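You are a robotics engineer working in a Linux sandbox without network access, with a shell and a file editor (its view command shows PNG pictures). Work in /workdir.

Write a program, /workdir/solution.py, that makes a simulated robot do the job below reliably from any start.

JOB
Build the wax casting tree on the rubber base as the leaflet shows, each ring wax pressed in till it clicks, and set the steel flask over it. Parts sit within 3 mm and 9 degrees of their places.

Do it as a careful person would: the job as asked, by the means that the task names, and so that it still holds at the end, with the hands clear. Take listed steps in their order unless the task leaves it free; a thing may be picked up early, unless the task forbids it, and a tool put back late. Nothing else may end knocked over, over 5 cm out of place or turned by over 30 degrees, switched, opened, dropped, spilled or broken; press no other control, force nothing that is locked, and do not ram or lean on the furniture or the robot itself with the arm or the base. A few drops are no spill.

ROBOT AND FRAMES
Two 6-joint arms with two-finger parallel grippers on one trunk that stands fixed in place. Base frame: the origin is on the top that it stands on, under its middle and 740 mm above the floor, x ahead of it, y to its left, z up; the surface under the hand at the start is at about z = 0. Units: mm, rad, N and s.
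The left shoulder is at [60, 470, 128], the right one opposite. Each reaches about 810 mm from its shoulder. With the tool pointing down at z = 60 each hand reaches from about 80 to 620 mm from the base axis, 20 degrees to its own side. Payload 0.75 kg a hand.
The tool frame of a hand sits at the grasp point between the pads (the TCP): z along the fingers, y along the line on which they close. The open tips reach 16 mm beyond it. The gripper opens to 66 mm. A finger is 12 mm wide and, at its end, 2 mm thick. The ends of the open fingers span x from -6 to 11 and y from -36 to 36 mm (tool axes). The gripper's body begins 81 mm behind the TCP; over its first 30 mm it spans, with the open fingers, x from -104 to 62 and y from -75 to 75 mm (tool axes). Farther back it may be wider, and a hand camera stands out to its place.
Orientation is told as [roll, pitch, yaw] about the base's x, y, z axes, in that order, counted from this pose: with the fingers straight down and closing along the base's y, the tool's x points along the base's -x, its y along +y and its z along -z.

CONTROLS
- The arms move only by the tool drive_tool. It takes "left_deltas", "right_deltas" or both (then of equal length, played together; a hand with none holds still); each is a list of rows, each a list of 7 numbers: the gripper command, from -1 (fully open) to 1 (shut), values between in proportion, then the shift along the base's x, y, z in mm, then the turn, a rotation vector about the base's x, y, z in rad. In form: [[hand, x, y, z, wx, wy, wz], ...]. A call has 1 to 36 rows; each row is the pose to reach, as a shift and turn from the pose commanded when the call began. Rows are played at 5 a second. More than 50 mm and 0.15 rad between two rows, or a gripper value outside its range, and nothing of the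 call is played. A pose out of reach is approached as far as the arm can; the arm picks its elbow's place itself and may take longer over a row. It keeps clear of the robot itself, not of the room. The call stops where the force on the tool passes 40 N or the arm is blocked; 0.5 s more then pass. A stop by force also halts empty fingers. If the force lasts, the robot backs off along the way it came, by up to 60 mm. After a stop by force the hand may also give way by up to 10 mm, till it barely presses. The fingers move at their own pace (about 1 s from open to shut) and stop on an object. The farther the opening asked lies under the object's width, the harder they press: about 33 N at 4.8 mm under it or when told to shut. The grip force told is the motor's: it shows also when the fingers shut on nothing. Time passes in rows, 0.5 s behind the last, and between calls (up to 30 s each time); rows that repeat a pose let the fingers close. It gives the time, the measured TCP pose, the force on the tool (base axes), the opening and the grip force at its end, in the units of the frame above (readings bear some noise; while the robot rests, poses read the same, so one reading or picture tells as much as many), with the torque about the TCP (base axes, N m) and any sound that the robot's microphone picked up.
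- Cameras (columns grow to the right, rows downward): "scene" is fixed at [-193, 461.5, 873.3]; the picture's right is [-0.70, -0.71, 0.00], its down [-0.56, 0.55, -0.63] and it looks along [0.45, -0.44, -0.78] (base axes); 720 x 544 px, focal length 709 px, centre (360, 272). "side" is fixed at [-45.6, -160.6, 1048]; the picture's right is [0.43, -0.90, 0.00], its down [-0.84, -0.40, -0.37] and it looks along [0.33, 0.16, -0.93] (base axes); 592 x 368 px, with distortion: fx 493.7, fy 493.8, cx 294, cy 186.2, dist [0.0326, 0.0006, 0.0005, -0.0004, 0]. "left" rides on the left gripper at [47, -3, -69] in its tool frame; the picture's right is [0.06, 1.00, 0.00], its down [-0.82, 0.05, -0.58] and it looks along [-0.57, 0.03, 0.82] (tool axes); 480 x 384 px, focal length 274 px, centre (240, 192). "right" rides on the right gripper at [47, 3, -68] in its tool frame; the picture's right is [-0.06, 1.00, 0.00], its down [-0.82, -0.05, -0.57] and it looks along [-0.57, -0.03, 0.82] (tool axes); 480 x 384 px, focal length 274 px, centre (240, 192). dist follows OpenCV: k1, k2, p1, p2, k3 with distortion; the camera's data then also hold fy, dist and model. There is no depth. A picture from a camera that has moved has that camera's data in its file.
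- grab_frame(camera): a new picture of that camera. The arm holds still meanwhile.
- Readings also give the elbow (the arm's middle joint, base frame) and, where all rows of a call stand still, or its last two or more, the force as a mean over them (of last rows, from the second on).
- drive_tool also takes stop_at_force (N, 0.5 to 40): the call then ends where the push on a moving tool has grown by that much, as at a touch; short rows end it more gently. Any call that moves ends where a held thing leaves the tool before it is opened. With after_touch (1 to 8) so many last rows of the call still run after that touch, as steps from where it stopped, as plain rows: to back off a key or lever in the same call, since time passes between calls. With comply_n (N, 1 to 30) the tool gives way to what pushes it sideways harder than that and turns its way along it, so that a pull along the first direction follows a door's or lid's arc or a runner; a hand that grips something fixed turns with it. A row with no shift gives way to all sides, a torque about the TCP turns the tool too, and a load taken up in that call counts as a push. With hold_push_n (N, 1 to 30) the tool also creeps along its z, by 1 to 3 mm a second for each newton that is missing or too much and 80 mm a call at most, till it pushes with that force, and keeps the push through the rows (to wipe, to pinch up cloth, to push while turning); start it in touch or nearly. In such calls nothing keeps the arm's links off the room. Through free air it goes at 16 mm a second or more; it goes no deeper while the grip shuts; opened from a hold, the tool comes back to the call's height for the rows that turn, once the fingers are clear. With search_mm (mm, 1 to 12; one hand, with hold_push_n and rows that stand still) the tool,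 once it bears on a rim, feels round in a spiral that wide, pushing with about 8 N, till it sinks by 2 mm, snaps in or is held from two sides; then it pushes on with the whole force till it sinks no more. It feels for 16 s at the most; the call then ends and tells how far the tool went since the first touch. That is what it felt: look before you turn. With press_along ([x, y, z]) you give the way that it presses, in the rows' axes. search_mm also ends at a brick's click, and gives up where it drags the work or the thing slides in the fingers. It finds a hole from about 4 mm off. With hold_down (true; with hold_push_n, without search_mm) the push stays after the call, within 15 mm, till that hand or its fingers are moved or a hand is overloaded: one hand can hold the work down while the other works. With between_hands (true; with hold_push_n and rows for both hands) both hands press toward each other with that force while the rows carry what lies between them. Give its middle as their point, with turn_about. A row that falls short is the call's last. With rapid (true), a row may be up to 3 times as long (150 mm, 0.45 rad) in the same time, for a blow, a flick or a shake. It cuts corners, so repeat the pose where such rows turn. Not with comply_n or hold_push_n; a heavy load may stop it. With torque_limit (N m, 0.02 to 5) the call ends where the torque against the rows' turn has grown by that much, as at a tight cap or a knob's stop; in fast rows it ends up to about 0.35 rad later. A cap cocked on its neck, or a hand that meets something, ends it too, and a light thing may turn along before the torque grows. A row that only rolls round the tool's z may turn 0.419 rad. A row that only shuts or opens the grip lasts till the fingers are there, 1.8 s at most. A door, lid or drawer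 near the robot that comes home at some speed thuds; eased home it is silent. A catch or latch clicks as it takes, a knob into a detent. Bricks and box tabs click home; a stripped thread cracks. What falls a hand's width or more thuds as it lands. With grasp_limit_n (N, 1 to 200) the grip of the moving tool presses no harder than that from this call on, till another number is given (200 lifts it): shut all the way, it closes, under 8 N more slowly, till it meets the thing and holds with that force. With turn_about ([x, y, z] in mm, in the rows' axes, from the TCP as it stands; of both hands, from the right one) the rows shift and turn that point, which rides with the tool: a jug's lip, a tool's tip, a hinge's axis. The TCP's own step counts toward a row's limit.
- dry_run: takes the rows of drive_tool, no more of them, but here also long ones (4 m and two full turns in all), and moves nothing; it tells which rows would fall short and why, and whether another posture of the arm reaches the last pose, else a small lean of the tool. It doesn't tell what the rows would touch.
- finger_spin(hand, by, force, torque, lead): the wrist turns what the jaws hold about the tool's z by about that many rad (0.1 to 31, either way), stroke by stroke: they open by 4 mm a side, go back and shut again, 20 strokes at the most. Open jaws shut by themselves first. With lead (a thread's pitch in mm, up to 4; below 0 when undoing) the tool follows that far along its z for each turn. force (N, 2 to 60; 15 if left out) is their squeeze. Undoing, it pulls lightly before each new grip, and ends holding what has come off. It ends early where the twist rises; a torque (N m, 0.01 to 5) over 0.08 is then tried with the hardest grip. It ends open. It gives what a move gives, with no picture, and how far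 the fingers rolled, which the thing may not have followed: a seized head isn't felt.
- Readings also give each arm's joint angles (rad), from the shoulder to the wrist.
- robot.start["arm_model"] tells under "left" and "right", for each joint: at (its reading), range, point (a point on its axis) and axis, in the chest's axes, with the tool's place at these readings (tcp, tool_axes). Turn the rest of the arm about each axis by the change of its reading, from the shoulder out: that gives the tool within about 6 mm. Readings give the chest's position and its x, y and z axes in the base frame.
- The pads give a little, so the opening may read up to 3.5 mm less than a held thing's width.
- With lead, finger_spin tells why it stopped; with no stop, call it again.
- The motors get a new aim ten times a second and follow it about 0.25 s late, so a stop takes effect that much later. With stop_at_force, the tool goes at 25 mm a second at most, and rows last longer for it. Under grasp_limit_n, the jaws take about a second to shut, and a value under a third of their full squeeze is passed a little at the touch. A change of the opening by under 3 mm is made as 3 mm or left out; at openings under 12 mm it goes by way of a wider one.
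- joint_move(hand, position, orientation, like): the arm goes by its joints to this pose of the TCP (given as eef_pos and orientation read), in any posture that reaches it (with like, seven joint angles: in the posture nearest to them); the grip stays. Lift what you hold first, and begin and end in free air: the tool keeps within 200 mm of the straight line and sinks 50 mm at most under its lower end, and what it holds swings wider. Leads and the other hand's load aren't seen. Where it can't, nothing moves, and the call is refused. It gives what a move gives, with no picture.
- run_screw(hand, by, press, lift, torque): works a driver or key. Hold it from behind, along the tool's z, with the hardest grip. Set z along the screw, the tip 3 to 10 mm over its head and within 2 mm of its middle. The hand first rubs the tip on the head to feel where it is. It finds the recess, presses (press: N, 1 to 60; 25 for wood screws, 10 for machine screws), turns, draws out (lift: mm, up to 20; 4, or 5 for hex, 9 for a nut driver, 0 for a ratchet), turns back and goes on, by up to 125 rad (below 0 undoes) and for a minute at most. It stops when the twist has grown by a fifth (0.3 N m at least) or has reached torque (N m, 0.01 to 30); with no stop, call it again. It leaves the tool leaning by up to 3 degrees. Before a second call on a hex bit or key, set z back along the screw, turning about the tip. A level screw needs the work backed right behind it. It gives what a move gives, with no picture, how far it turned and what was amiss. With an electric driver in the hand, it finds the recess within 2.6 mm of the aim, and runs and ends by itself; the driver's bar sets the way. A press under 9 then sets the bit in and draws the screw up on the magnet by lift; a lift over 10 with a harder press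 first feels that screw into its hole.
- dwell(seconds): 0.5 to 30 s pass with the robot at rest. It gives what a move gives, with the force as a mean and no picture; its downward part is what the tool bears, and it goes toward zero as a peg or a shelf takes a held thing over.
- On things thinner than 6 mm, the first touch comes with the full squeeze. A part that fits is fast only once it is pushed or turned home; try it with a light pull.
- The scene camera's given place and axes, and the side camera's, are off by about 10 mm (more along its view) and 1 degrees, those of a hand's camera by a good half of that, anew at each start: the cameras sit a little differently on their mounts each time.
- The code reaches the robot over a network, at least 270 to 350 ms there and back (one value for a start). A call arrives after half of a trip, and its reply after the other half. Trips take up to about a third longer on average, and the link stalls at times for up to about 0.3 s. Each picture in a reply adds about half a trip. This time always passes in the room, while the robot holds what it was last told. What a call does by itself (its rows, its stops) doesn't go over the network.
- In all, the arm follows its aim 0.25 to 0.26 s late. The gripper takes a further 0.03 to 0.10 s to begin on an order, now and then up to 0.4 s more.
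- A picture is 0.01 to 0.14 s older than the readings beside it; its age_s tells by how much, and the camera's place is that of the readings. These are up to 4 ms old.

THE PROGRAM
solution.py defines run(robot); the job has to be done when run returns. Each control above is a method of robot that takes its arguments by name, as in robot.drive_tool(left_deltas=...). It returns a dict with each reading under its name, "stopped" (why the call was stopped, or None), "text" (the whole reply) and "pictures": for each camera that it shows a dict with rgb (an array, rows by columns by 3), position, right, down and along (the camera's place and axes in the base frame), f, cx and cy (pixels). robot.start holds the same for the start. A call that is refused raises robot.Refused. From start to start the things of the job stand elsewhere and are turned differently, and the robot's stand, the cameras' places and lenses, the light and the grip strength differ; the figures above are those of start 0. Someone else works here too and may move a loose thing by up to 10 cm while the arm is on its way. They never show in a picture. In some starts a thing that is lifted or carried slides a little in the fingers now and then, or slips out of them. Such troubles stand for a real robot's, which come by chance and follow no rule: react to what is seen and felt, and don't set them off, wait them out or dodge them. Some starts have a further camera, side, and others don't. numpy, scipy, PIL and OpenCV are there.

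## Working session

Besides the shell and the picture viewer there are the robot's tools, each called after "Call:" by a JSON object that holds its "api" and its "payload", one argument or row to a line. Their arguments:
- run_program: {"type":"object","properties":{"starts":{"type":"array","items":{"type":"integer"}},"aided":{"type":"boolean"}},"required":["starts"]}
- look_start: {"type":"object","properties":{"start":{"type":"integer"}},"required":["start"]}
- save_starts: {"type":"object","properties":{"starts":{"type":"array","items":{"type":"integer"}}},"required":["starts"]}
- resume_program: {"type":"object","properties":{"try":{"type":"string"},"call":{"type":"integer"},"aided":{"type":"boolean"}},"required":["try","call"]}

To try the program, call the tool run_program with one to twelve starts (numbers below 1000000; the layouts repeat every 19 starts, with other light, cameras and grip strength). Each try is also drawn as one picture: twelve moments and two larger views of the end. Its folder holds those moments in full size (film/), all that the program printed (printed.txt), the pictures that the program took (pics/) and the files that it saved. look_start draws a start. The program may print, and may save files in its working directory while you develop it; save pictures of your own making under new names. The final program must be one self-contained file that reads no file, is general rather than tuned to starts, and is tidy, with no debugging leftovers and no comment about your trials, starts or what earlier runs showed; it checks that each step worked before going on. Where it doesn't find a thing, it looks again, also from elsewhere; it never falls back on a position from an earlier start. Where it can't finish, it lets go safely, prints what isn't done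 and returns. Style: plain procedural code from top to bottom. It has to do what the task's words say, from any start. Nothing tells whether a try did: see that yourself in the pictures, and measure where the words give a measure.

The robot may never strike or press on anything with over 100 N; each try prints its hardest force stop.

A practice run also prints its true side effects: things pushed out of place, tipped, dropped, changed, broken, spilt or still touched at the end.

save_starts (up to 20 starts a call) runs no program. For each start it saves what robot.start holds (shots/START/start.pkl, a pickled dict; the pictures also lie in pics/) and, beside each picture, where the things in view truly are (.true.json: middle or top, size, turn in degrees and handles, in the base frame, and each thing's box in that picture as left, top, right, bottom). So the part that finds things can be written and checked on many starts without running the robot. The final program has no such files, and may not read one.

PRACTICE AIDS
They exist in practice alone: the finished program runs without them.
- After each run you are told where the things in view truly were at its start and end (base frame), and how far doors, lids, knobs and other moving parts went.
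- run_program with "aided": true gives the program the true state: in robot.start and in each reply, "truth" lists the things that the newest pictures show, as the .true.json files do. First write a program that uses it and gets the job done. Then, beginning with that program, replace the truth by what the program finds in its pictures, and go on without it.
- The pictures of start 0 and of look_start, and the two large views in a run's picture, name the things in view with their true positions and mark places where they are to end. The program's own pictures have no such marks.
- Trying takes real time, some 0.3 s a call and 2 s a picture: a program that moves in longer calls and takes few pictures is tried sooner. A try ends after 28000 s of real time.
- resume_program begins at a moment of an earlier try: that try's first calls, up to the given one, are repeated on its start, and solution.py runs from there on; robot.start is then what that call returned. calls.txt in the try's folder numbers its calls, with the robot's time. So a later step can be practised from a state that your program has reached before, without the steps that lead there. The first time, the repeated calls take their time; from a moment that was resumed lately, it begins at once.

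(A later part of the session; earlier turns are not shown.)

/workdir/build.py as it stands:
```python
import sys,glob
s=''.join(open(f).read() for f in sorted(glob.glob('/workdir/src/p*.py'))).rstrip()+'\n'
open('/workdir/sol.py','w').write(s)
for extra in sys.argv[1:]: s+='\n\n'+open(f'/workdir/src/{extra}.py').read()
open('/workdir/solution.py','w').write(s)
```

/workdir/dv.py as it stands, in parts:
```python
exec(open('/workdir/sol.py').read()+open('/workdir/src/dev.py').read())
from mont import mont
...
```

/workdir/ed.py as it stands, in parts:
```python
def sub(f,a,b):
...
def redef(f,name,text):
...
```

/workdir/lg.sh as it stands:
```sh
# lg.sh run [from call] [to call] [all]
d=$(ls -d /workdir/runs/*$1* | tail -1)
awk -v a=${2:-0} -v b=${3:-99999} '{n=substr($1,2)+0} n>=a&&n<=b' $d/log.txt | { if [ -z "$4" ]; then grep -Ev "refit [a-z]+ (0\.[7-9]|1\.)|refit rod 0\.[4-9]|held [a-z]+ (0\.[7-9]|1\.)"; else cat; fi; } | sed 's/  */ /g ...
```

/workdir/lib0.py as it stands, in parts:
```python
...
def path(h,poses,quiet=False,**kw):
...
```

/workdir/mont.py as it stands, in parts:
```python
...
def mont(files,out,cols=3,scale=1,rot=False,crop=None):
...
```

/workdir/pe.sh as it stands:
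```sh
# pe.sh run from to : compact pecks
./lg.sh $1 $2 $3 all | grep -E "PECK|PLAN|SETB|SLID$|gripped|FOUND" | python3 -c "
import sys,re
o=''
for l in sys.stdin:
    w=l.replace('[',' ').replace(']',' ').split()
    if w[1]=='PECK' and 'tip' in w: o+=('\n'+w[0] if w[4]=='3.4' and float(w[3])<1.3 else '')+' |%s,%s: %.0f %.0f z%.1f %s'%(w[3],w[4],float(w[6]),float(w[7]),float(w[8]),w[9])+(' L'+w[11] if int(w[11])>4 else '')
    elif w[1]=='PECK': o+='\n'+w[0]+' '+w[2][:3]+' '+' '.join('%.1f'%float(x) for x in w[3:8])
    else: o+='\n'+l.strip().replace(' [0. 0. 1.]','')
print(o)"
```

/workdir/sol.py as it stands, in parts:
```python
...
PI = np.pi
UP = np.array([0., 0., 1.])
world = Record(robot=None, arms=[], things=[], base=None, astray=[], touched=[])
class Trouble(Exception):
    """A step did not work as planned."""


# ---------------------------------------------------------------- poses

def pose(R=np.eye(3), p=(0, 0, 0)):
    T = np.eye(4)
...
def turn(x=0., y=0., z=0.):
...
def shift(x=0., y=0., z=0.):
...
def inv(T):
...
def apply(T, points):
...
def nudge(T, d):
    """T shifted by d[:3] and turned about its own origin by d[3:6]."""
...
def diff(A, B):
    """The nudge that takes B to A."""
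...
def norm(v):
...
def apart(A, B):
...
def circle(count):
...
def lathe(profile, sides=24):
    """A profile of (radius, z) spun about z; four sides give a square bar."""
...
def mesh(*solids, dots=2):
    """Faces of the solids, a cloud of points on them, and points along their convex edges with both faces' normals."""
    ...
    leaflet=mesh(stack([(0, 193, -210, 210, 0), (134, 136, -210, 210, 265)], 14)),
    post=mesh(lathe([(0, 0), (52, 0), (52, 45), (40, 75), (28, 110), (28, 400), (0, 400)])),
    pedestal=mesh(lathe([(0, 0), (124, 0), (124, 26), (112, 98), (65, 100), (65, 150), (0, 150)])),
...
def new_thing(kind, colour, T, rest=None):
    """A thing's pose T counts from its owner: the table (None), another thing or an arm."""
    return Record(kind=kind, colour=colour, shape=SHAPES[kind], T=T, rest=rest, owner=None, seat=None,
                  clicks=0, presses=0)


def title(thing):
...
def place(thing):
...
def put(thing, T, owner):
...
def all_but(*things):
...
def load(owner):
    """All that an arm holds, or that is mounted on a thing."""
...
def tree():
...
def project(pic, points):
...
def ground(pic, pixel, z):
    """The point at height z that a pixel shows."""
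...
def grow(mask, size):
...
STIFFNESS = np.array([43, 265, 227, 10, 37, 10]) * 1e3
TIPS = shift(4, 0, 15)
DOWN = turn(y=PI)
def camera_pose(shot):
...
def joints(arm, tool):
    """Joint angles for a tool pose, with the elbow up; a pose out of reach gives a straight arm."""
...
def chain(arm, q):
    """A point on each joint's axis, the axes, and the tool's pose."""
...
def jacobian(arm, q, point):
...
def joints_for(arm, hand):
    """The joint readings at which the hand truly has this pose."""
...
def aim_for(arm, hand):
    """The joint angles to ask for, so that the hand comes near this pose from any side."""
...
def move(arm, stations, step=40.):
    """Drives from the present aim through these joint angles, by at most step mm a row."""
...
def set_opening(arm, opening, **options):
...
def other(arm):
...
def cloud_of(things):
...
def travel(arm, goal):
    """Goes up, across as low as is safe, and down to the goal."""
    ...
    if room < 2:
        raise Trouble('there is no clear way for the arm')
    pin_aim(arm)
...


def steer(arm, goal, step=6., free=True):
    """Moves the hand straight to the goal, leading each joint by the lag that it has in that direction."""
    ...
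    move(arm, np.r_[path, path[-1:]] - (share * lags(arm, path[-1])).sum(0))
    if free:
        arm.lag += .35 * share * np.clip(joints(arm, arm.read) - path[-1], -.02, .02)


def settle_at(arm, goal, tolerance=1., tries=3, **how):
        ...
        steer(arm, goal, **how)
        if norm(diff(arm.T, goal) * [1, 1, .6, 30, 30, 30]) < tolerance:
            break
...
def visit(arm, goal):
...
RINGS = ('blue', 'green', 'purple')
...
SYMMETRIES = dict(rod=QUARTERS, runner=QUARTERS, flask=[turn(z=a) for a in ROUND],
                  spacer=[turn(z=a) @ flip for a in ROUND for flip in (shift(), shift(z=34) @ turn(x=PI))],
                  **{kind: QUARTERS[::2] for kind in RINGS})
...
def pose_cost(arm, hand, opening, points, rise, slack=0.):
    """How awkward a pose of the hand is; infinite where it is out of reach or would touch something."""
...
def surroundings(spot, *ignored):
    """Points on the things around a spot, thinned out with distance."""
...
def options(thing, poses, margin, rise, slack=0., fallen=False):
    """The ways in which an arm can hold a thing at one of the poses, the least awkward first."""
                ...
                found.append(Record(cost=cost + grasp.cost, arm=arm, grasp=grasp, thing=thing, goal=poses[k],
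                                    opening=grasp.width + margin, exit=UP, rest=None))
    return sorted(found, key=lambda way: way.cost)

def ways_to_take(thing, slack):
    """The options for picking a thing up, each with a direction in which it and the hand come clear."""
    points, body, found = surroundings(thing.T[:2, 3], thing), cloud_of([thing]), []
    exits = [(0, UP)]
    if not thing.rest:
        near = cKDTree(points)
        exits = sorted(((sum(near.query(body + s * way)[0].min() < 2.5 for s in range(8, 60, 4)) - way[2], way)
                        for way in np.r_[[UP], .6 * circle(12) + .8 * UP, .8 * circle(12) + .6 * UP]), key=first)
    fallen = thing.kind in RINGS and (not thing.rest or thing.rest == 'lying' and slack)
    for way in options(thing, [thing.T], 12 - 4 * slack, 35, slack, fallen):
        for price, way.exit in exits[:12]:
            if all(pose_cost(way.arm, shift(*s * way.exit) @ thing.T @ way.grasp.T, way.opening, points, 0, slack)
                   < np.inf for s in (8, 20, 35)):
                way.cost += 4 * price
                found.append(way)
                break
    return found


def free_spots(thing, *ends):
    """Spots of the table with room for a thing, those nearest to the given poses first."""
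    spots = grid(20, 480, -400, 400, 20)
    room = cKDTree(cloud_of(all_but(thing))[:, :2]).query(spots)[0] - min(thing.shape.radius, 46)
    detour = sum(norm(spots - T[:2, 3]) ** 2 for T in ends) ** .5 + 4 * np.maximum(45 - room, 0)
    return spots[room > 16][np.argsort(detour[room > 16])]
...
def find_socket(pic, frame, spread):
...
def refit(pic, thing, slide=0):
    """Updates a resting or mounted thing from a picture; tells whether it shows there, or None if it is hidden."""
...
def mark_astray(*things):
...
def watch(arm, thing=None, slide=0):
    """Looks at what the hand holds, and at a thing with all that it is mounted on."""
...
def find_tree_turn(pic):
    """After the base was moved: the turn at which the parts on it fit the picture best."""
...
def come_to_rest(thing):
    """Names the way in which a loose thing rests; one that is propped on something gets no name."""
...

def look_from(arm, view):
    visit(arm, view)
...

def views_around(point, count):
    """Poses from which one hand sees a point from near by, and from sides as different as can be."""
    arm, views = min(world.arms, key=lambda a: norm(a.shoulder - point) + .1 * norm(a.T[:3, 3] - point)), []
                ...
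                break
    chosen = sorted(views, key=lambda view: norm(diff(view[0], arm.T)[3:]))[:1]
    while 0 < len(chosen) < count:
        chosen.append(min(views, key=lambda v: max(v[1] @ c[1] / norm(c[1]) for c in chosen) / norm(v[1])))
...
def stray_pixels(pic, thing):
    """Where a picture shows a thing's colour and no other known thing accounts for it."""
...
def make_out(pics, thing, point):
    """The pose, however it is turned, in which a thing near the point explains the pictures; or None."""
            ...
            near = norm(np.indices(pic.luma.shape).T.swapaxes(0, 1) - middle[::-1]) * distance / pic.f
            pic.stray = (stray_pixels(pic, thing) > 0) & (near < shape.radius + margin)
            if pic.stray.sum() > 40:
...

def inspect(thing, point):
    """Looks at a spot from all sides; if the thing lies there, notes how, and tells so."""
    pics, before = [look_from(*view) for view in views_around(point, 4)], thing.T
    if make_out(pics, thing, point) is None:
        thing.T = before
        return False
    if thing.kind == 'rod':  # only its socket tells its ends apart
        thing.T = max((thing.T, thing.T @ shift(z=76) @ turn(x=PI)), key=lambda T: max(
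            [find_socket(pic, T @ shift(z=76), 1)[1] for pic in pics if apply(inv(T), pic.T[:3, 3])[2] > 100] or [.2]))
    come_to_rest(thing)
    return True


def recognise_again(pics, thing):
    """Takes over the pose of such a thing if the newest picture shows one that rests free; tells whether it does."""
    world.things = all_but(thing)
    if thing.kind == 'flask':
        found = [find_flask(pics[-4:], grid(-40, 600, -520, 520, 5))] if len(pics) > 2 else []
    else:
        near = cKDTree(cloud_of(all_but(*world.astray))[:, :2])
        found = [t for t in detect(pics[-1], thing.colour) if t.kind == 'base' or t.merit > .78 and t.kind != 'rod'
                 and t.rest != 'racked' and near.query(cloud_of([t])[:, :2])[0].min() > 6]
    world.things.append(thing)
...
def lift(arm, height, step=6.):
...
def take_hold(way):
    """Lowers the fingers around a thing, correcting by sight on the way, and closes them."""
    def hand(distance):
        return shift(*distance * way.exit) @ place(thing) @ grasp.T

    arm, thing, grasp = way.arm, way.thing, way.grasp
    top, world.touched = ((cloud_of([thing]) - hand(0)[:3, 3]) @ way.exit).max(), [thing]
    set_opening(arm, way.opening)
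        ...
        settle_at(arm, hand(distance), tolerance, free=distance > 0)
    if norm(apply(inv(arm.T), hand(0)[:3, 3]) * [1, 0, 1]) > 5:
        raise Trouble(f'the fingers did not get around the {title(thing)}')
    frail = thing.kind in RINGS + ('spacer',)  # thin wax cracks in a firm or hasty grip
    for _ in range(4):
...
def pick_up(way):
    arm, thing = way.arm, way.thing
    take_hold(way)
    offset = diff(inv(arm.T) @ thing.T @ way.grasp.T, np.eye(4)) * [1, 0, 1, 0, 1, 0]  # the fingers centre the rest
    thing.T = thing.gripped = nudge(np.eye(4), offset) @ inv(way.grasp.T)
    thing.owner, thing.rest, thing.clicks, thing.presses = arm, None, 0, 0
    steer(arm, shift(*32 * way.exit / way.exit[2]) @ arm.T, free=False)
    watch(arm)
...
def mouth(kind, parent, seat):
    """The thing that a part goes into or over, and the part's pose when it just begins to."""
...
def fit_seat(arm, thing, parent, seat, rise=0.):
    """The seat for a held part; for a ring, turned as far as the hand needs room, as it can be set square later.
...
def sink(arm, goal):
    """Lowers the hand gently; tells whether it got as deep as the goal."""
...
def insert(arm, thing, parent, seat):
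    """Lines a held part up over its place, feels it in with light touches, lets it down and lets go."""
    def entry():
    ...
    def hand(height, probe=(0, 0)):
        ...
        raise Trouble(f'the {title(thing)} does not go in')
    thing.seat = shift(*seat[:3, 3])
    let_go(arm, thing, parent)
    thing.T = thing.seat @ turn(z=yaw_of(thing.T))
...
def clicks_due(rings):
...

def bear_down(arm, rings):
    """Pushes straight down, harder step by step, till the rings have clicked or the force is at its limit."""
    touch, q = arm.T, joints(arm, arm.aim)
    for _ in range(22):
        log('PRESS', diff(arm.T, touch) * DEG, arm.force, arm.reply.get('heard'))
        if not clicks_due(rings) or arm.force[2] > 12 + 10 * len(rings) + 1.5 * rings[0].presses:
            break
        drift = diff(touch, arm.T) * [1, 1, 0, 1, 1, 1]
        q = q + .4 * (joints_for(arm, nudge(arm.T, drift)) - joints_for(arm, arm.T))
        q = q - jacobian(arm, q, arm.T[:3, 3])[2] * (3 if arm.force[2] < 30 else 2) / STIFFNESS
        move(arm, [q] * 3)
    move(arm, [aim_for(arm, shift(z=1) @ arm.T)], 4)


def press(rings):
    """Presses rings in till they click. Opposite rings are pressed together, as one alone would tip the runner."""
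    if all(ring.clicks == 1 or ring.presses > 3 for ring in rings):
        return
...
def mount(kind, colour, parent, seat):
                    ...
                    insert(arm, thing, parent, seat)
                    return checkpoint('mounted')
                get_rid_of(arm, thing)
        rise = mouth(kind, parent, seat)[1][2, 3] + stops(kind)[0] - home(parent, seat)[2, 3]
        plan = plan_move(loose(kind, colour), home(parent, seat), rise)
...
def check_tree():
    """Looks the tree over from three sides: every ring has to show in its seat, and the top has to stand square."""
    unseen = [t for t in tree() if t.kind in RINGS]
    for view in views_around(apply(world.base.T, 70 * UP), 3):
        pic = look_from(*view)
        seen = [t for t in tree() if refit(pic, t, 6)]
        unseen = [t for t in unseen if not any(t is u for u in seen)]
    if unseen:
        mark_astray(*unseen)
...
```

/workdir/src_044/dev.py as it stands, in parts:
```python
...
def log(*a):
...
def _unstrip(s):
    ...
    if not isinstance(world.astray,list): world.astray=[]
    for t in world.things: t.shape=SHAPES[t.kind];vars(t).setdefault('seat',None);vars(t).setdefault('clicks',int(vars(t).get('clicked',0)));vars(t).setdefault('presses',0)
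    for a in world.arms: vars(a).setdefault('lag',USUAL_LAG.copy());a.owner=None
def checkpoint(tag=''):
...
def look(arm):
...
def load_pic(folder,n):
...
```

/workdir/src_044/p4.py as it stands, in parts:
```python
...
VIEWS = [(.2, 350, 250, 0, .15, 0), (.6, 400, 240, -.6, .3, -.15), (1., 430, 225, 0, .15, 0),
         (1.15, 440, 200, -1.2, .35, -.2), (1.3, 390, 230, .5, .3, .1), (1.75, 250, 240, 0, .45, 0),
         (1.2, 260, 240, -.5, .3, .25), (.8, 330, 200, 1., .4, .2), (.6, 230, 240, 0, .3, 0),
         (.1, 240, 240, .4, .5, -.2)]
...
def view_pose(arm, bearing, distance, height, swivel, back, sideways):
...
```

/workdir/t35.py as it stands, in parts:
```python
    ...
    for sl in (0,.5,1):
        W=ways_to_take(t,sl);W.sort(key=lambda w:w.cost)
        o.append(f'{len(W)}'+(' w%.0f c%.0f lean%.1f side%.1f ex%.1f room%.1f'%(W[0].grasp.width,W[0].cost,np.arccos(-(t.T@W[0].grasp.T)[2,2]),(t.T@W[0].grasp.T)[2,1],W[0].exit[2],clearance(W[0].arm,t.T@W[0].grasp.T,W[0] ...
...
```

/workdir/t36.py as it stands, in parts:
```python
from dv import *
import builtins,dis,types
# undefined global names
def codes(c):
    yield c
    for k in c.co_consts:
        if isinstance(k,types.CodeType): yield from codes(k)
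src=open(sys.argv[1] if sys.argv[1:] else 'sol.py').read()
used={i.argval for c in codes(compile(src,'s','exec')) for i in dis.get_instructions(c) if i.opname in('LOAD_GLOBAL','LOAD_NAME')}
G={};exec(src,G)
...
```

View /workdir/pics/m.png

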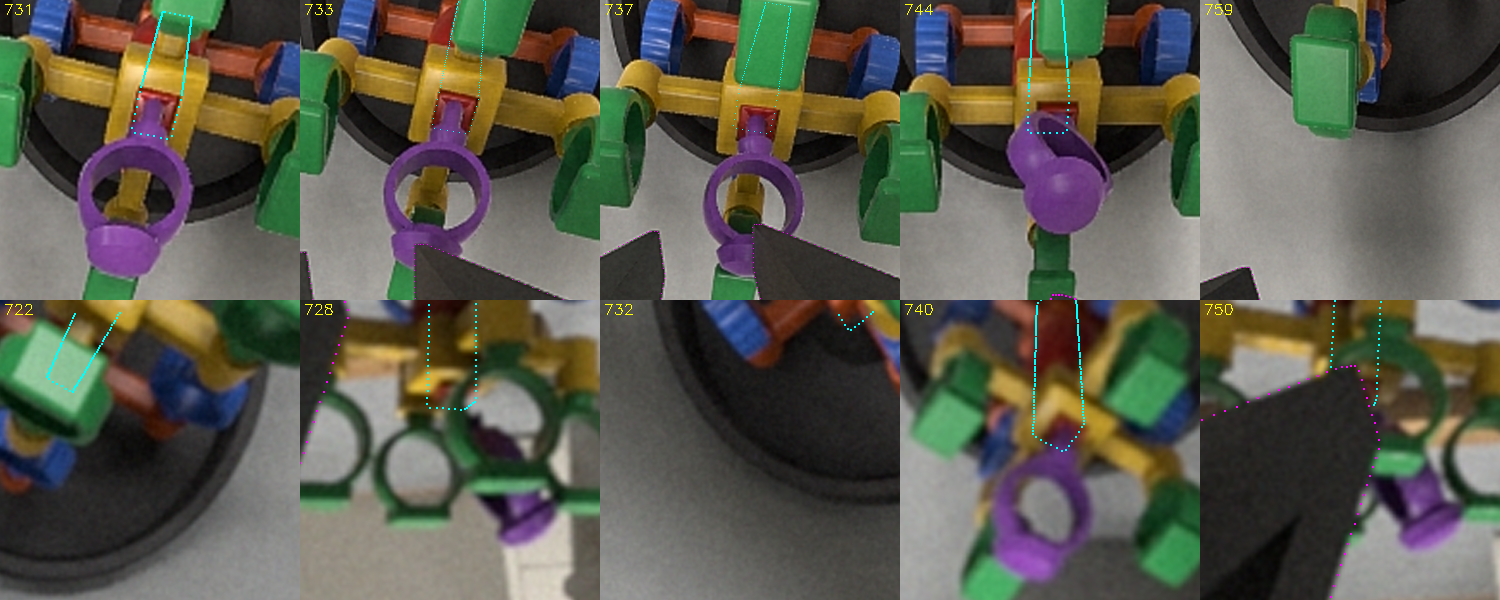

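```bash
cd /workdir; cat > /tmp/t.py <<'EOF'
from dv import *
pic=load_pic('044_start75',750);a=pic.arm
print(a.T.round(2),joints(a,a.read),chain(a,joints(a,a.read))[0])
print([(t.kind,t.T[:3,3]) for t in world.things if t.kind in('post','pedestal')], other(a).T[:3,3])
EOF
./py /tmp/t.py; grep -h "robot's body\|other arm" runs/*/replies.txt | awk '{print $6,$7,$8}' | uniq | head -20; sed -n 1,60p src/p4.py
```

```text
[[ -0.77   0.     0.64 -48.42]
 [  0.01   1.     0.01 -66.46]
 [ -0.64   0.01  -0.77 114.36]
 [  0.     0.     0.     1.  ]] [ 2.12  0.45  1.43 -0.59  1.68  2.17] [[  59.9  -470.    127.7 ]
 [  59.9  -470.    127.7 ]
 [ -36.46 -312.34  371.42]
 [-185.54  -68.45  280.37]
 [-185.54  -68.45  280.37]
 [-185.54  -68.45  280.37]]
[('post', array([-5.,  0.,  0.])), ('pedestal', array([ 59.9, 470. ,   0. ])), ('pedestal', array([  59.9, -470. ,    0. ]))] [339.87 454.52 236.38]
[209.8, 418.9, 35.6]
[208.2, 418.1, 38.2]
[205.3, 419.7, 41.2]
[202.8, 420.3, 44.2]
[200.7, 421.3, 46.9]
[199.9, 421.6, 46.8]
[193.9, 422.1, 61.8]
[182.9, 424.1, 88.2]
[181.3, 427.2, 100.0]
[176.9, 427.8, 100.1]
[174.5, 430.2, 100.0]
[-56.4, -70.9, 177.9]
[-56.5, -72.3, 183.0]
[-56.6, -73.7, 188.8]
[-57.2, -74.7, 193.3]
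[-57.1, -76.1, 197.0]
[-57.6, -76.8, 200.5]
[-57.6, -78.1, 202.8]
[-57.6, -78.8, 206.0]
[-57.1, -80.4, 208.8]
# ---------------------------------------------------------------- survey

# Views of the table: bearing from the shoulder toward the table's middle, distance from
# the shoulder, height, and the hand's swivel, backward lean and sideways lean.
VIEWS = [(.2, 350, 250, 0, .15, 0), (.6, 400, 240, -.6, .3, -.15), (1., 430, 225, 0, .15, 0),
         (1.15, 440, 200, -1.2, .35, -.2), (1.3, 390, 230, .5, .3, .1), (1.75, 250, 240, 0, .45, 0),
         (1.2, 260, 240, -.5, .3, .25), (.8, 330, 200, 1., .4, .2), (.6, 230, 240, 0, .3, 0),
         (.1, 240, 240, .4, .5, -.2)]
PARKED = (.05, 280, 240, 0, 0, 0)
WANTED = {('base', 'black'): 1, ('flask', 'steel'): 1, ('rod', 'red'): 1, ('spacer', 'red'): 1,
          ('runner', 'orange'): 1, ('runner', 'yellow'): 1,
          ('blue', 'blue'): 4, ('green', 'green'): 4, ('purple', 'purple'): 1}


def view_pose(arm, bearing, distance, height, swivel, back, sideways):
    way = -arm.side
    return (on_table(*arm.shoulder[:2], way * bearing) @ shift(distance, 0, height) @ turn(z=way * swivel)
            @ turn(way * sideways, back) @ DOWN)


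def fit_fingers(pic, camera):
    """How well the fingers' outline fits, and the camera's pose on the hand that follows from it."""
    bare = Record(**{**vars(pic), 'opening': 1e3, 'T': pic.hand @ camera})
    pair = [new_thing(kind, 'black', T) for kind, (_, T, _) in zip(('finger', 'thumb'), fingers(pic))]
    result = fit(bare, pair, trust([8, 8, 8, .01, .01, .01]), 50, (25, 18, 12, 8, 5, 3, 2))
    return result.score, inv(result.T @ shift(y=-pic.opening / 2)) @ bare.T


def calibrate_camera(arm, pics):
    """Finds the camera's colour cast and its true place on the hand."""
    arm.cast = np.median([colour_cast(pic.rgb[:len(pic.rgb) // 2]) for pic in pics], 0)
    rough = [fit_fingers(develop(pic), arm.camera @ shift(z=depth))
             for pic, depth in zip(pics, np.linspace(-22, 22, len(pics)))]
    start = pose(arm.camera[:3, :3], max(rough, key=lambda r: r[0])[1][:3, 3])
    fine = sorted((fit_fingers(pic, start) for pic in pics), key=lambda r: -r[0])
    arm.camera = nudge(start, np.median([diff(camera, start) for _, camera in fine[:7]], 0))
    for pic in pics:
        locate_camera(pic)


def sightings(pics, slack):
    seen = []
    for pic in pics:
        for colour in KINDS:
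            for thing in detect(pic, colour, slack):
                thing.pic, thing.in_camera = pic, inv(pic.T) @ thing.T
                seen.append(thing)
    return seen


def group_sightings(seen, gate):
    """Lists of the sightings that show one and the same thing, the clearest first."""
    groups = []
    for thing in sorted(seen, key=lambda t: -t.merit):
        near = [(apart(g[0].T, thing.T), k) for k, g in enumerate(groups)
                if (g[0].kind, g[0].colour, g[0].rest) == (thing.kind, thing.colour, thing.rest)
                and not any(t.pic is thing.pic for t in g)]
        if near and min(near)[0] < gate:
            groups[min(near)[1]].append(thing)
        else:
```

View /workdir/runs/044_start75/film.png

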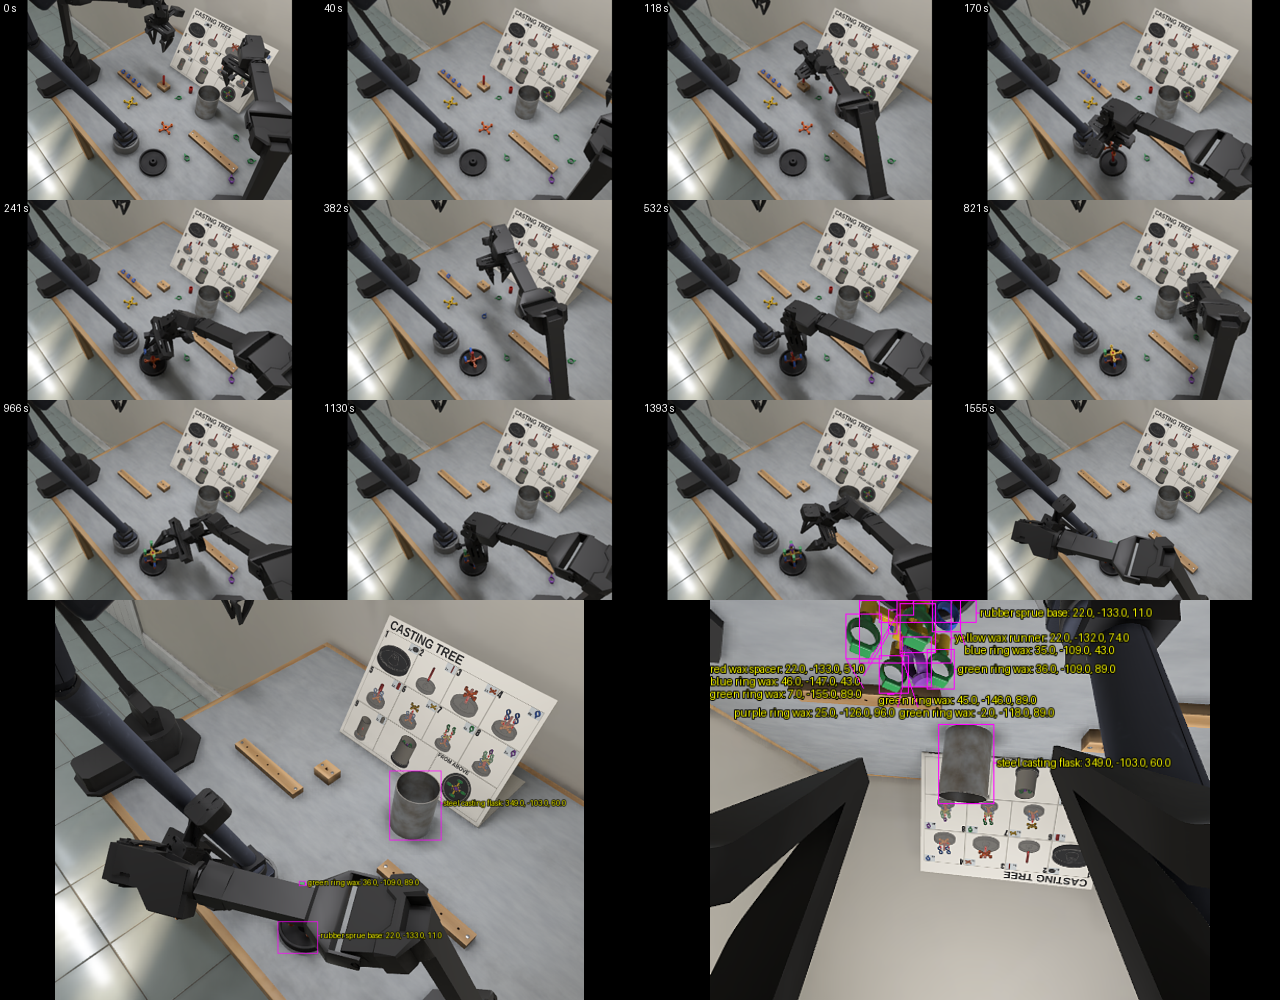

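```bash
cd /workdir && cat > /tmp/t.py <<'EOF'
from dv import *
ims=[]
for k in (0,5,18):
    s=pickle.load(open(f'shots/{k}/start.pkl','rb'))['pictures']['scene']
    pic=Record(T=camera_pose(s),f=s['f'],centre=np.array([s['cx'],s['cy']]));im=s['rgb'].copy()
    for a,c in ((0,(255,0,0)),(-.2,(0,255,0)),(-.4,(255,255,0))):
        u=project(pic,apply(turn(y=a),np.outer(np.arange(0,600,50),UP))+[0,0,40])
        for p in u: cv2.circle(im,tuple(p.astype(int)),3,c,-1)
    ims.append(cv2.resize(im,(480,363)))
mont(ims,'pics/m.png',3)
EOF
./py /tmp/t.py; grep -n "post" src/p4.py
```

```text
207:    world.things = [find_leaflet(pics), new_thing('post', None, shift(x=-5))]
```

View /workdir/pics/m.png

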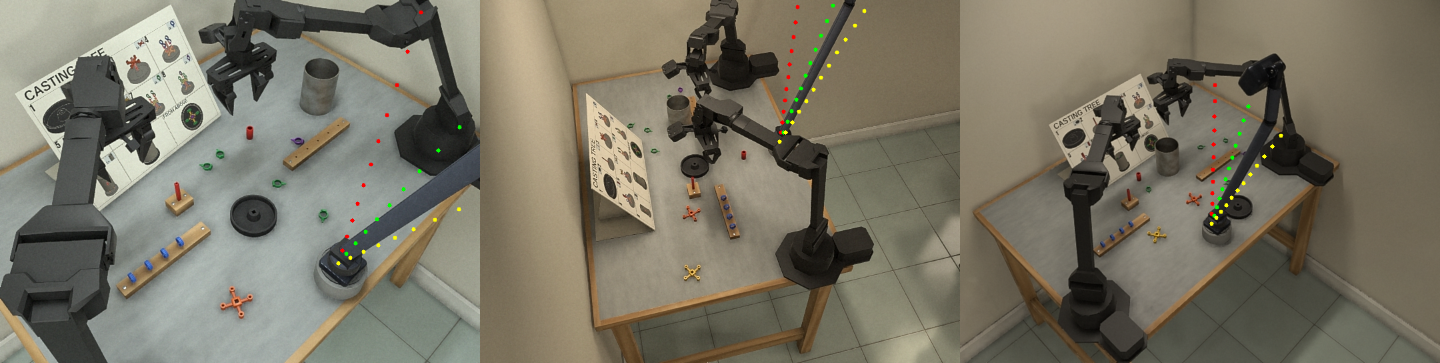

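```bash
cd /workdir && for d in runs/044_* runs/043_start{41,44,49,50,52,53}; do echo -n "${d:5:3}_${d: -2} "; awk '/PECK purple/{p=$0;c++;r=""} /refit purple/&&p&&!r{r=$0} END{print c,p,"|",r}' $d/log.txt | sed 's/  */ /g; s/\[ /[/g; s/PECK purple//; s/refit purple//' | awk '{print $1,$2,$3,$4,$5,"F",$(NF>20?11:11),$12,"|",$14,$15,$16,$17,$18,$19}'; done; for s in 57 58 61 62 64 67 70 73 75; do echo -n "$s: "; ./pe.sh 044_start$s 0 9999 | grep -v -E "gripped|PLAN|SETB|FOUND" | awk '{ if ($2 ~ /^\|/) printf "%s ", gsub(/\|/,"|") ($0 ~ /t([4-9]|1[0-9])/ ? "t":""); else if (NF>1) printf "%s ", $2 }'; echo; done
```

```text
044_57 1 #608 [-0.03 -0.08 -5.14 F -3.7] | | 0.83 145 [0.16 0.78 0.05 -0.42
044_58 1 #655 [-0.27 0.16 -5.79 F 2. ] | #658 0.92 175 [-0.2 -0.27 0.15
044_59 |     F   |      
044_61 1 #562 [-0.24 0.34 -4.59 F 1.1] | | 0.95 158 [-0.38 0.13 0.26 -0.57
044_62 1 #686 [0.88 -0.4 -5.06 F -2.9] | | 0.91 159 [-0.28 -0.19 0.27 -0.6
044_64 1 #618 [-0.5 0.04 -7.19 F 2.5] | | 0.85 171 [0.1 -0.34 0.23 -0.55
044_67 1 #579 [-0. 0.75 -5.86 F -2. 4.2] | #582 0.85 179 [-1.37 -0.65 0.32
044_70 1 #600 [-0.52 0.33 -4.89 F 1.7] | | 0.82 186 [0.35 0.45 0.25 0.01
044_73 1 #694 [-0.17 -0.04 -4.17 F 13.3 0.1] | #697 0.43 163 [-0.4 -4.44 0.6
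044_75 1 #692 [0.1 0.51 -5.07 F 4.5] | | 0.44 150 [0.5 4.74 0.54 0.82
043_41 5 #651 [0.17 0.31 -5.42 F 3.6] | | 0.90 162 [1.52 0.88 0.33 0.58
043_44 1 #618 [0.57 -0.3 -5.12 F -0.4 3.7] | #621 0.93 166 [0.31 -0.41 0.19
043_49 1 #643 [0. 0.29 -4.96 F 4.8] | | 0.97 160 [0.22 0.16 0.1 0.17
043_50 1 #604 [-0.51 0.09 -6.49 F 1.1] | | 0.91 154 [-0.4 -0.42 0.19 0.09
043_52 1 #651 [-0.18 0.6 -6.52 F 4.4] | | 0.97 137 [-0.24 0.36 0.09 0.31
043_53 1 #646 [-0.21 -0.78 -6.26 F 4.6] | | 0.88 131 [-0.53 -1.01 -0.03 0.92
57: rod run 2 2 1 2 spa run 2 2 3 3 pur fla 
58: rod run 3 2 2 2 spa run 2 2 2 2 2 pur fla 
61: rod run 2 2t 1t 1t 1t 3t 3 spa run 2 3 2 2 pur fla 
62: rod run run 3 1 3 2 4t spa run 2 3 2 1 pur fla 
64: rod run 2 2 2 3 spa run 2 3 1 2 pur fla fla 
67: rod run 2 2 2 3 spa run 3 3 2 3 2 pur fla 
70: rod run 3 1 2 2 spa spa run 2 3 3 3 pur fla 
73: rod rod rod rod run 3 1t 2 2 2 spa run 2 2 2 2 pur 
75: rod run 3t 2 2 3 spa run 1 2 2 2 pur 
```

```bash
cd /workdir && cat > /tmp/e4.py <<'EOF'
import sys; sys.path.insert(0,'/workdir')
from ed import *
# mast
sub('p1',"""    post=mesh(lathe([(0, 0), (52, 0), (52, 45), (40, 75), (28, 110), (28, 400), (0, 400)])),""",
"""    post=mesh(lathe([(0, 0), (52, 0), (52, 45), (40, 75), (28, 110), (28, 400), (0, 400)]),
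              apply(shift(z=40) @ turn(y=-.3), lathe([(0, 60), (30, 60), (45, 200), (45, 450), (0, 450)]))),""")
sub('p1',"""seat=None,
                  clicks=0, presses=0)""","""seat=None,
                  host=None, clicks=0, presses=0, tried=[])""")
# planner
sub('p6',"opening=grasp.width + margin, exit=UP, rest=None))","opening=grasp.width + margin, entry=UP, exit=UP, rest=None))")
redef('p6','ways_to_take','''
def ways_to_take(thing, slack):
    """The options for picking a thing up, each with the sides from which the hand comes and to which it leaves."""
    def free(way, side, opening):
        return all(pose_cost(way.arm, shift(*s * side) @ thing.T @ way.grasp.T, opening, points, 0, slack) < np.inf
                   for s in ((8, 20, 35) if thing.rest else (4, 9, 15, 24, 35)))

    points, body, found = surroundings(thing.T[:2, 3], thing), cloud_of([thing]), []
    fallen = thing.kind in RINGS and (not thing.rest or thing.rest == 'lying' and slack)
    ways = options(thing, [thing.T], 12 - 4 * slack, 35, slack, fallen)
    if thing.rest:
        return [way for way in ways if free(way, UP, way.opening)]
    near = cKDTree(points)
    exits = sorted(((sum(near.query(body + s * side)[0].min() < 2.5 for s in range(8, 60, 4)) + 1 - side[2], side)
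                    for side in np.r_[[UP], .6 * circle(12) + .8 * UP, .8 * circle(12) + .6 * UP]), key=first)
    for way in ways[:40]:
        way.entry = -(thing.T @ way.grasp.T)[:3, 2]
        snags, way.exit = next((row for row in exits[:12] if free(way, row[1], way.grasp.width)), (np.inf, UP))
        failures = sum(norm(diff(T, way.grasp.T) * [1, 1, 1, 15, 15, 15]) < 8 for T in thing.tried)
        way.cost = 3 * way.cost + 8 * snags + 30 * (1 - way.entry[2]) + 20 * failures
        if way.cost < np.inf and free(way, way.entry, way.opening):
            found.append(way)
    return sorted(found, key=lambda way: way.cost)
''')
sub('p5',"    if free:\n","    if free and arm.force[2] < PRESSING:\n")
sub('p5',"30, 30, 30]) < tolerance:","30, 30, 30]) < tolerance or arm.force[2] > PRESSING:")
sub('p3',"TIPS = shift","PRESSING = 15  # an upward force beyond what the joints' friction alone shows\nTIPS = shift")
# take hold
sub('p8',"return shift(*distance * way.exit) @ place(thing) @ grasp.T","return shift(*distance * way.entry) @ place(thing) @ grasp.T")
sub('p8',"hand(0)[:3, 3]) @ way.exit).max()","hand(0)[:3, 3]) @ way.entry).max()")
sub('p8',"""    if norm(apply(inv(arm.T), hand(0)[:3, 3]) * [1, 0, 1]) > 5:
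        raise Trouble(f'the fingers did not get around the {title(thing)}')
""","""        if arm.force[2] > PRESSING if distance else norm(apply(inv(arm.T), hand(0)[:3, 3]) * [1, 0, 1]) > 5:
            steer(arm, hand(top + 15))
            raise Trouble(f'the fingers did not get around the {title(thing)}')
""")
sub('p8',"""    arm, thing = way.arm, way.thing
    take_hold(way)
""","""    arm, thing = way.arm, way.thing
    thing.tried.append(way.grasp.T)
    take_hold(way)
""")
sub('p8',"    thing.owner, thing.rest, thing.clicks, thing.presses = arm, None, 0, 0\n","    vars(thing).update(owner=arm, host=None, rest=None, clicks=0, presses=0, tried=[])\n")
sub('p8',"    thing.seat = shift(*seat[:3, 3])\n","    thing.host, thing.seat = parent, shift(*seat[:3, 3])\n")
# purple
redef('p8','feel_in','''
def ease_down(arm, goal):
    """Lowers the hand by millimetres to the goal, or till what it holds bears on its seat, too lightly to click."""
    for z in np.arange(arm.T[2, 3] - goal[2, 3] - 1, -3, -1):
        log('EASE', f'{z:.1f}', diff(arm.T, goal)[:3], arm.force)
        if not 0 < arm.T[2, 3] - goal[2, 3] < z + 3.6 or arm.force[2] > 8:
            break
        steer(arm, shift(z=z) @ goal, free=False)


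def feel_in(arm, thing, guide, entry, start):
    """Lowers a part from the hand's pose start into or over something firm; tells whether it went on."""
    ring = thing.kind in RINGS
    settle_at(arm, shift(z=3.5) @ start, .7, 4)
    if sink(arm, shift(z=-3.5) @ start):
        if ring:
            ease_down(arm, shift(z=-7) @ start)
        else:
            sink(arm, shift(z=-6.3) @ start)
    watch(arm, None if guide.kind == 'rod' else guide)
    offset = diff(place(thing), entry())
    log('PECK', thing.kind, offset * DEG, arm.force)
    return offset[2] < (-3.9 if ring else -4.7) and norm(offset[:2]) < 2.7 and norm(offset[3:5]) < .12
''')
# press
redef('p8','bear_down','''
def bear_down(arm, rings):
    """Pushes straight down, harder step by step, till the rings click; gives up if the tree begins to lean."""
    touch, q, attempt = arm.T, joints(arm, arm.aim), rings[0].presses
    for _ in range(22):
        drift = diff(touch, arm.T) * [1, 1, 0, 1, 1, 1]
        log('PRESS', diff(arm.T, touch) * DEG, arm.force, arm.reply.get('heard'))
        if not clicks_due(rings) or arm.force[2] > 12 + 10 * len(rings) + attempt or norm(drift[:2]) > 1.6 + .7 * attempt:
            break
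        q = q + .6 * (joints_for(arm, nudge(arm.T, drift)) - joints_for(arm, arm.T))
        q = q - jacobian(arm, q, arm.T[:3, 3])[2] * (3 if arm.force[2] < 30 else 2) / STIFFNESS
        move(arm, [q] * 3)
    move(arm, [aim_for(arm, shift(z=1) @ arm.T)], 3)
''')
sub('p8',"ring.presses > 3","ring.presses > 4")
# search
redef('p7','look_from','''
def pictures_from(views):
    """Takes a picture from each of the poses to which there is a clear way, noting how the tree stands in it."""
    for arm, view in views:
        try:
            visit(arm, view)
        except NoWay:
            continue
        if not load(arm) and arm.opening < 60:
            set_opening(arm, 66)
        pic = look(arm)
        pic.shown = [t for t in tree() if apart(view, world.base.T) < 170 and refit(pic, t, 6 if t.owner else 25)]
        yield pic
''')
sub('p1','''    """A step did not work as planned."""
''','''    """A step did not work as planned."""


class NoWay(Trouble):
    """No clear way leads to a pose."""
''')
sub('p5',"raise Trouble('there is no clear way","raise NoWay('there is no clear way")
sub('p7','''def views_around(point, count):
    """Poses from which one hand sees a point from near by, and from sides as different as can be."""''','''def views_around(point, count, hiding=()):
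    """Poses from which one hand sees a point from near by, past these things, and from sides as different as can be."""''')
sub('p7',"""    chosen = sorted(views, key=lambda view: norm(diff(view[0], arm.T)[3:]))[:1]
""","""    if hiding:
        near = cKDTree(cloud_of(hiding))
        gaps = [near.query(point + np.linspace(.1 * sight, sight))[0].min() for _, sight in views]
        views = [view for view, gap in zip(views, gaps) if gap >= min(12, np.median(gaps))]
    chosen = sorted(views, key=lambda view: norm(diff(view[0], arm.T)[3:]))[:1]
""")
sub('p7',"(stray_pixels(pic, thing) > 0) & (near","(pic.unexplained > 0) & (near")
redef('p7','inspect','''
def inspect(thing, point):
    """Looks at a spot from all sides; if the thing lies there, notes how, and tells so."""
    pics, before = [], thing.T
    for pic in pictures_from(views_around(point, 4, load(world.base))):
        pic.unexplained = stray_pixels(pic, thing)
        pics.append(pic)
    if make_out(pics, thing, point) is None:
        thing.T = before
        return False
    if thing.kind == 'rod':  # only its socket tells its ends apart
        thing.T = max((thing.T, thing.T @ shift(z=76) @ turn(x=PI)), key=lambda T: max(
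            [find_socket(pic, T @ shift(z=76), 1)[1] for pic in pics if apply(inv(T), pic.T[:3, 3])[2] > 100] or [.2]))
    come_to_rest(thing)
    for S in SYMMETRIES[thing.kind] if thing.host else []:
        error = inv(place(thing.host) @ thing.seat) @ thing.T @ S
        if norm(error[:3, 3]) < 4 and error[2, 2] > .98:
            put(thing, thing.T @ S, thing.host)
            break
    log('FOUND', thing.kind, thing.rest, thing.owner is not None, place(thing)[:3, 3], place(thing)[2, :3])
    return True
''')
redef('p7','search','''
def stray_spots(pic, thing):
    """The spots at which a picture shows enough of a thing's colour to be worth a closer look."""
    stray, spots = stray_pixels(pic, thing), []
    count, blobs, _, centres = cv2.connectedComponentsWithStats(grow(stray, 7))
    for k in range(1, count):
        line = [ground(pic, centres[k], z) for z in (15, 45, 75, 100)]
        spot = next((p for p in line if load(world.base) and norm(p[:2] - world.base.T[:2, 3]) < 50), line[0])
        area = stray[blobs == k].sum() * (norm(spot - pic.T[:3, 3]) / pic.f) ** 2
        if area > .2 * thing.shape.radius ** 2 and -100 < spot[0] < 620 and abs(spot[1]) < 560:
            spots.append(spot)
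    return spots


def search(thing):
    """Finds a thing again that is not where it was thought to be: first near by, then all over the table."""
    last, small = apply(place(thing), thing.shape.middle), thing.kind not in ('base', 'flask')
    if thing.owner:
        if any(t is thing for pic in pictures_from(views_around(last, 3)) for t in pic.shown):
            return
        put(thing, place(thing), None)
        mark_astray(*[t for t in load(thing) if t.clicks < 1])
    if small and not thing.rest and apart(thing.T, world.base.T) < 60:
        if thing.host and inspect(thing, last) or inspect(thing, np.r_[last[:2], 15]):
            return
    arm = min(world.arms, key=lambda a: norm(a.T[:2, 3] - last[:2]))
    x, y, _ = last - arm.shoulder
    views = [(arm, view_pose(arm, aside - arm.side * np.arctan2(y, x), np.clip(np.hypot(x, y) + out, 220, 490),
                             180, swivel, .1, 0))
             for aside, out, swivel in ((0, 30, 0), (-.15, -30, 1), (.15, -30, -1), (0, -70, 0))]
    views += [(a, view_pose(a, *view) @ turn(z=swivel))
              for swivel in (.3, -.3) for a in (arm, other(arm)) for view in VIEWS]
    pics, inspected = [], []
    for pic in pictures_from(views):
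        pics = pics[-3:] + [pic]
        if recognise_again(pics, thing):
            if thing is world.base and load(thing):
                find_tree_turn(pic)
            log('FOUND', thing.kind, thing.rest, thing.T[:3, 3])
            return
        for spot in stray_spots(pic, thing) if small else []:
            if sum(norm(spot - s) < 40 for s in inspected) < 2:
                inspected.append(spot)
                if inspect(thing, spot):
                    return
    raise Trouble(f'the {title(thing)} is nowhere to be seen')
''')
sub('p8',"""    unseen = [t for t in tree() if t.kind in RINGS]
    for view in views_around(apply(world.base.T, 70 * UP), 3):
        pic = look_from(*view)
        seen = [t for t in tree() if refit(pic, t, 6)]
        unseen = [t for t in unseen if not any(t is u for u in seen)]
""","""    seen = [t for pic in pictures_from(views_around(apply(world.base.T, 70 * UP), 3)) for t in pic.shown]
    unseen = [t for t in all_but(*seen) if t.kind in RINGS and t.owner]
""")
sub('p8',"                    return checkpoint('mounted')\n","                    checkpoint('mounted')\n                    return\n")
sub('src/dev.py',"vars(t).setdefault('presses',0)","vars(t).setdefault('presses',0);vars(t).setdefault('host',None);vars(t).setdefault('tried',[])")
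EOF
python3 /tmp/e4.py; python3 build.py; ./py t36.py; grep -n look_from src/*.py; ./py t35.py; sed -n 175,234p src/p4.py
```

```text
undefined ['checkpoint', 'log', 'DEG']
unused ['__builtins__', '__doc__', 'run']
039_start33 lying 2 w8 c5 lean0.3 side0.0 ex1.0 room44.8 | 4 w8 c5 lean0.0 side0.0 ex1.0 room42.8 | 4 w8 c4 lean0.0 side0.0 ex1.0 room43.8 0s
040_start25 lying 0 | 0 | 15 w21 c18 lean0.0 side0.0 ex1.0 room20.7 0s
040_start28 None 1 w5 c136 lean0.8 side-0.4 ex0.8 room1.2 | 1 w5 c126 lean0.8 side-0.4 ex0.8 room1.2 | 7 w21 c87 lean0.5 side-0.1 ex0.8 room-0.7 1s
040_start30 lying 0 | 0 | 0 0s
040_start31 None 5 w21 c84 lean0.4 side-0.1 ex0.8 room0.9 | 12 w21 c74 lean0.4 side-0.1 ex0.8 room0.9 | 22 w21 c64 lean0.4 side0.0 ex0.8 room-0.1 4s
040_start33 None 16 w21 c62 lean0.1 side0.1 ex0.8 room6.4 | 26 w21 c61 lean0.1 side0.1 ex0.8 room5.8 | 34 w21 c60 lean0.1 side0.1 ex0.8 room4.8 3s
040_start36 None 0 | 0 | 2 w21 c97 lean0.3 side0.0 ex0.8 room-1.0 3s
041_start28 None 3 w5 c103 lean0.3 side-0.2 ex1.0 room1.7 | 13 w5 c95 lean0.3 side-0.2 ex1.0 room2.5 | 25 w5 c91 lean0.2 side0.1 ex1.0 room0.7 5s
041_start30 None 0 | 2 w5 c108 lean0.3 side0.0 ex0.8 room-0.1 | 14 w5 c100 lean0.3 side0.0 ex0.8 room-0.4 4s
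041_start35 None 0 | 12 w21 c79 lean0.4 side0.2 ex1.0 room-0.2 | 20 w21 c69 lean0.4 side0.2 ex1.0 room-0.1 3s
043_start47 None 4 w5 c108 lean0.5 side-0.4 ex0.8 room2.0 | 16 w21 c94 lean0.3 side-0.3 ex0.8 room-0.2 | 22 w21 c80 lean0.3 side-0.3 ex0.8 room0.5 5s
043_start55 None 11 w7 c40 lean0.1 side-0.0 ex1.0 room45.8 | 11 w7 c39 lean0.1 side-0.0 ex1.0 room46.0 | 11 w7 c39 lean0.1 side0.0 ex1.0 room46.3 1s
        kind = 'rack' if 150 < max(a, b) < 245 else 'block' if 38 < max(a, b) < 70 else None
        if kind and 24 < min(a, b) < 55:
            found.append(new_thing(kind, 'wood', on_table(x, y, np.radians(angle) + (a > b) * PI / 2)))
    return found


def missing():
    return {key: n - sum((t.kind, t.colour) == key for t in world.things) for key, n in WANTED.items()}


def adopt(groups):
    """Takes the best-seen things into the world, as far as such things are missing."""
    for group in groups:
        thing = group[0]
        if missing()[thing.kind, thing.colour] and not any(
                t.colour == thing.colour and apart(place(t), thing.T) < 14 for t in world.things):
            thing.T[:2, 3] = np.median([t.T[:2, 3] for t in group], 0)
            if holder_of(thing):
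                thing.T[:3, :3] = holder_of(thing).T[:3, :3]
            world.things.append(new_thing(thing.kind, thing.colour, settled(thing), thing.rest))


def understand(pics):
    """Calibrates cameras and arms on the first pictures, and maps the table."""
    for arm in world.arms:
        calibrate_camera(arm, [pic for pic in pics if pic.arm is arm])
    seen = sightings(pics, 12)
    for gate, unsure in ((40, ('rod', 'blue')), (14, ('rod',))):
        groups = group_sightings([t for t in seen if t.kind not in unsure], gate)
        calibrate_arms(pics, [g for g in groups if len(g) > 1])
        for thing in seen:
            thing.T = thing.pic.T @ thing.in_camera
    world.things = [find_leaflet(pics), new_thing('post', None, shift(x=-5))]
    world.things += [new_thing('pedestal', None, shift(*arm.shoulder[:2])) for arm in world.arms]
    world.things += filter(None, [find_flask(pics, grid(-40, 600, -520, 520, 5))])
    world.things += find_holders(pics)
    groups = group_sightings(sightings(pics, 2), 12)
    calibrate_arms(pics, [g for g in groups if len(g) > 1])
    adopt(groups)


def survey():
    """Both hands look the table over from above. What they miss is marked to be searched for."""
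    for arm in world.arms:
        pin_aim(arm)
        move(arm, [joints_for(arm, view_pose(arm, *PARKED))])
    pics = []
    for arm in world.arms:
        for view in VIEWS:
            move(arm, [joints_for(arm, view_pose(arm, *view))] * 2)
            pics.append(look(arm))
        move(arm, [joints_for(arm, view_pose(arm, *PARKED))])
    understand(pics)
    middle = np.mean([t.T[:2, 3] for t in world.things], 0)
    world.astray = [new_thing(*key, on_table(*middle)) for key, count in missing().items() for _ in range(count)]
    world.things += world.astray
    world.base = part('base', 'black')
    checkpoint('survey')
```

```bash
cd /workdir && cat > src/drop.py <<'EOF'

_K=int(_os.getcwd().split('start')[-1])
_todo={96:['blue4s','purple1r'],98:['blue3s','green4s'],99:['rod1r','orange1s','spacer1r'],100:['orange1r','blue1r','green2s'],101:['rod1s','blue2s','purple1s'],
       102:['spacer1s','green3s'],104:['yellow1s','green1r'],105:['green1s','yellow1r','flask1r']}[_K]
_rng=np.random.default_rng(_K);_ins=insert
def insert(arm,thing,parent,seat):
    n=sum(t.colour==thing.colour and t.kind==thing.kind for t in tree())+1
    for mode in 'sr':
        key=f'{thing.colour if thing.kind=="runner" else thing.kind}{n}{mode}'
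        if key in _todo:
            _todo.remove(key);log('TESTDROP',key)
            if mode=='s':
                seat=fit_seat(arm,thing,parent,seat,40);a=_rng.uniform(0,6.3)
                visit(arm,shift(6*np.cos(a),6*np.sin(a),30)@mouth(thing.kind,parent,seat)[1]@inv(thing.T));lift(arm,-18)
            else: lift(arm,0 if thing.kind=='flask' else 60)
            set_opening(arm,thing.width+8);lift(arm,30);set_opening(arm,0,grasp_limit_n=200)
            raise Trouble('test drop')
    _ins(arm,thing,parent,seat)
_ck=checkpoint
class _Stop(Exception): pass
def checkpoint(tag=''):
    _ck(tag)
    if world.robot.n>1200: raise _Stop
_run2=run
def run(robot):
    try: _run2(robot)
    except _Stop: print('cut')
EOF
cat src/full.py; python3 build.py dev full drop
```

```text
_run=run
def run(robot):
    _run(_Dev(robot))
```

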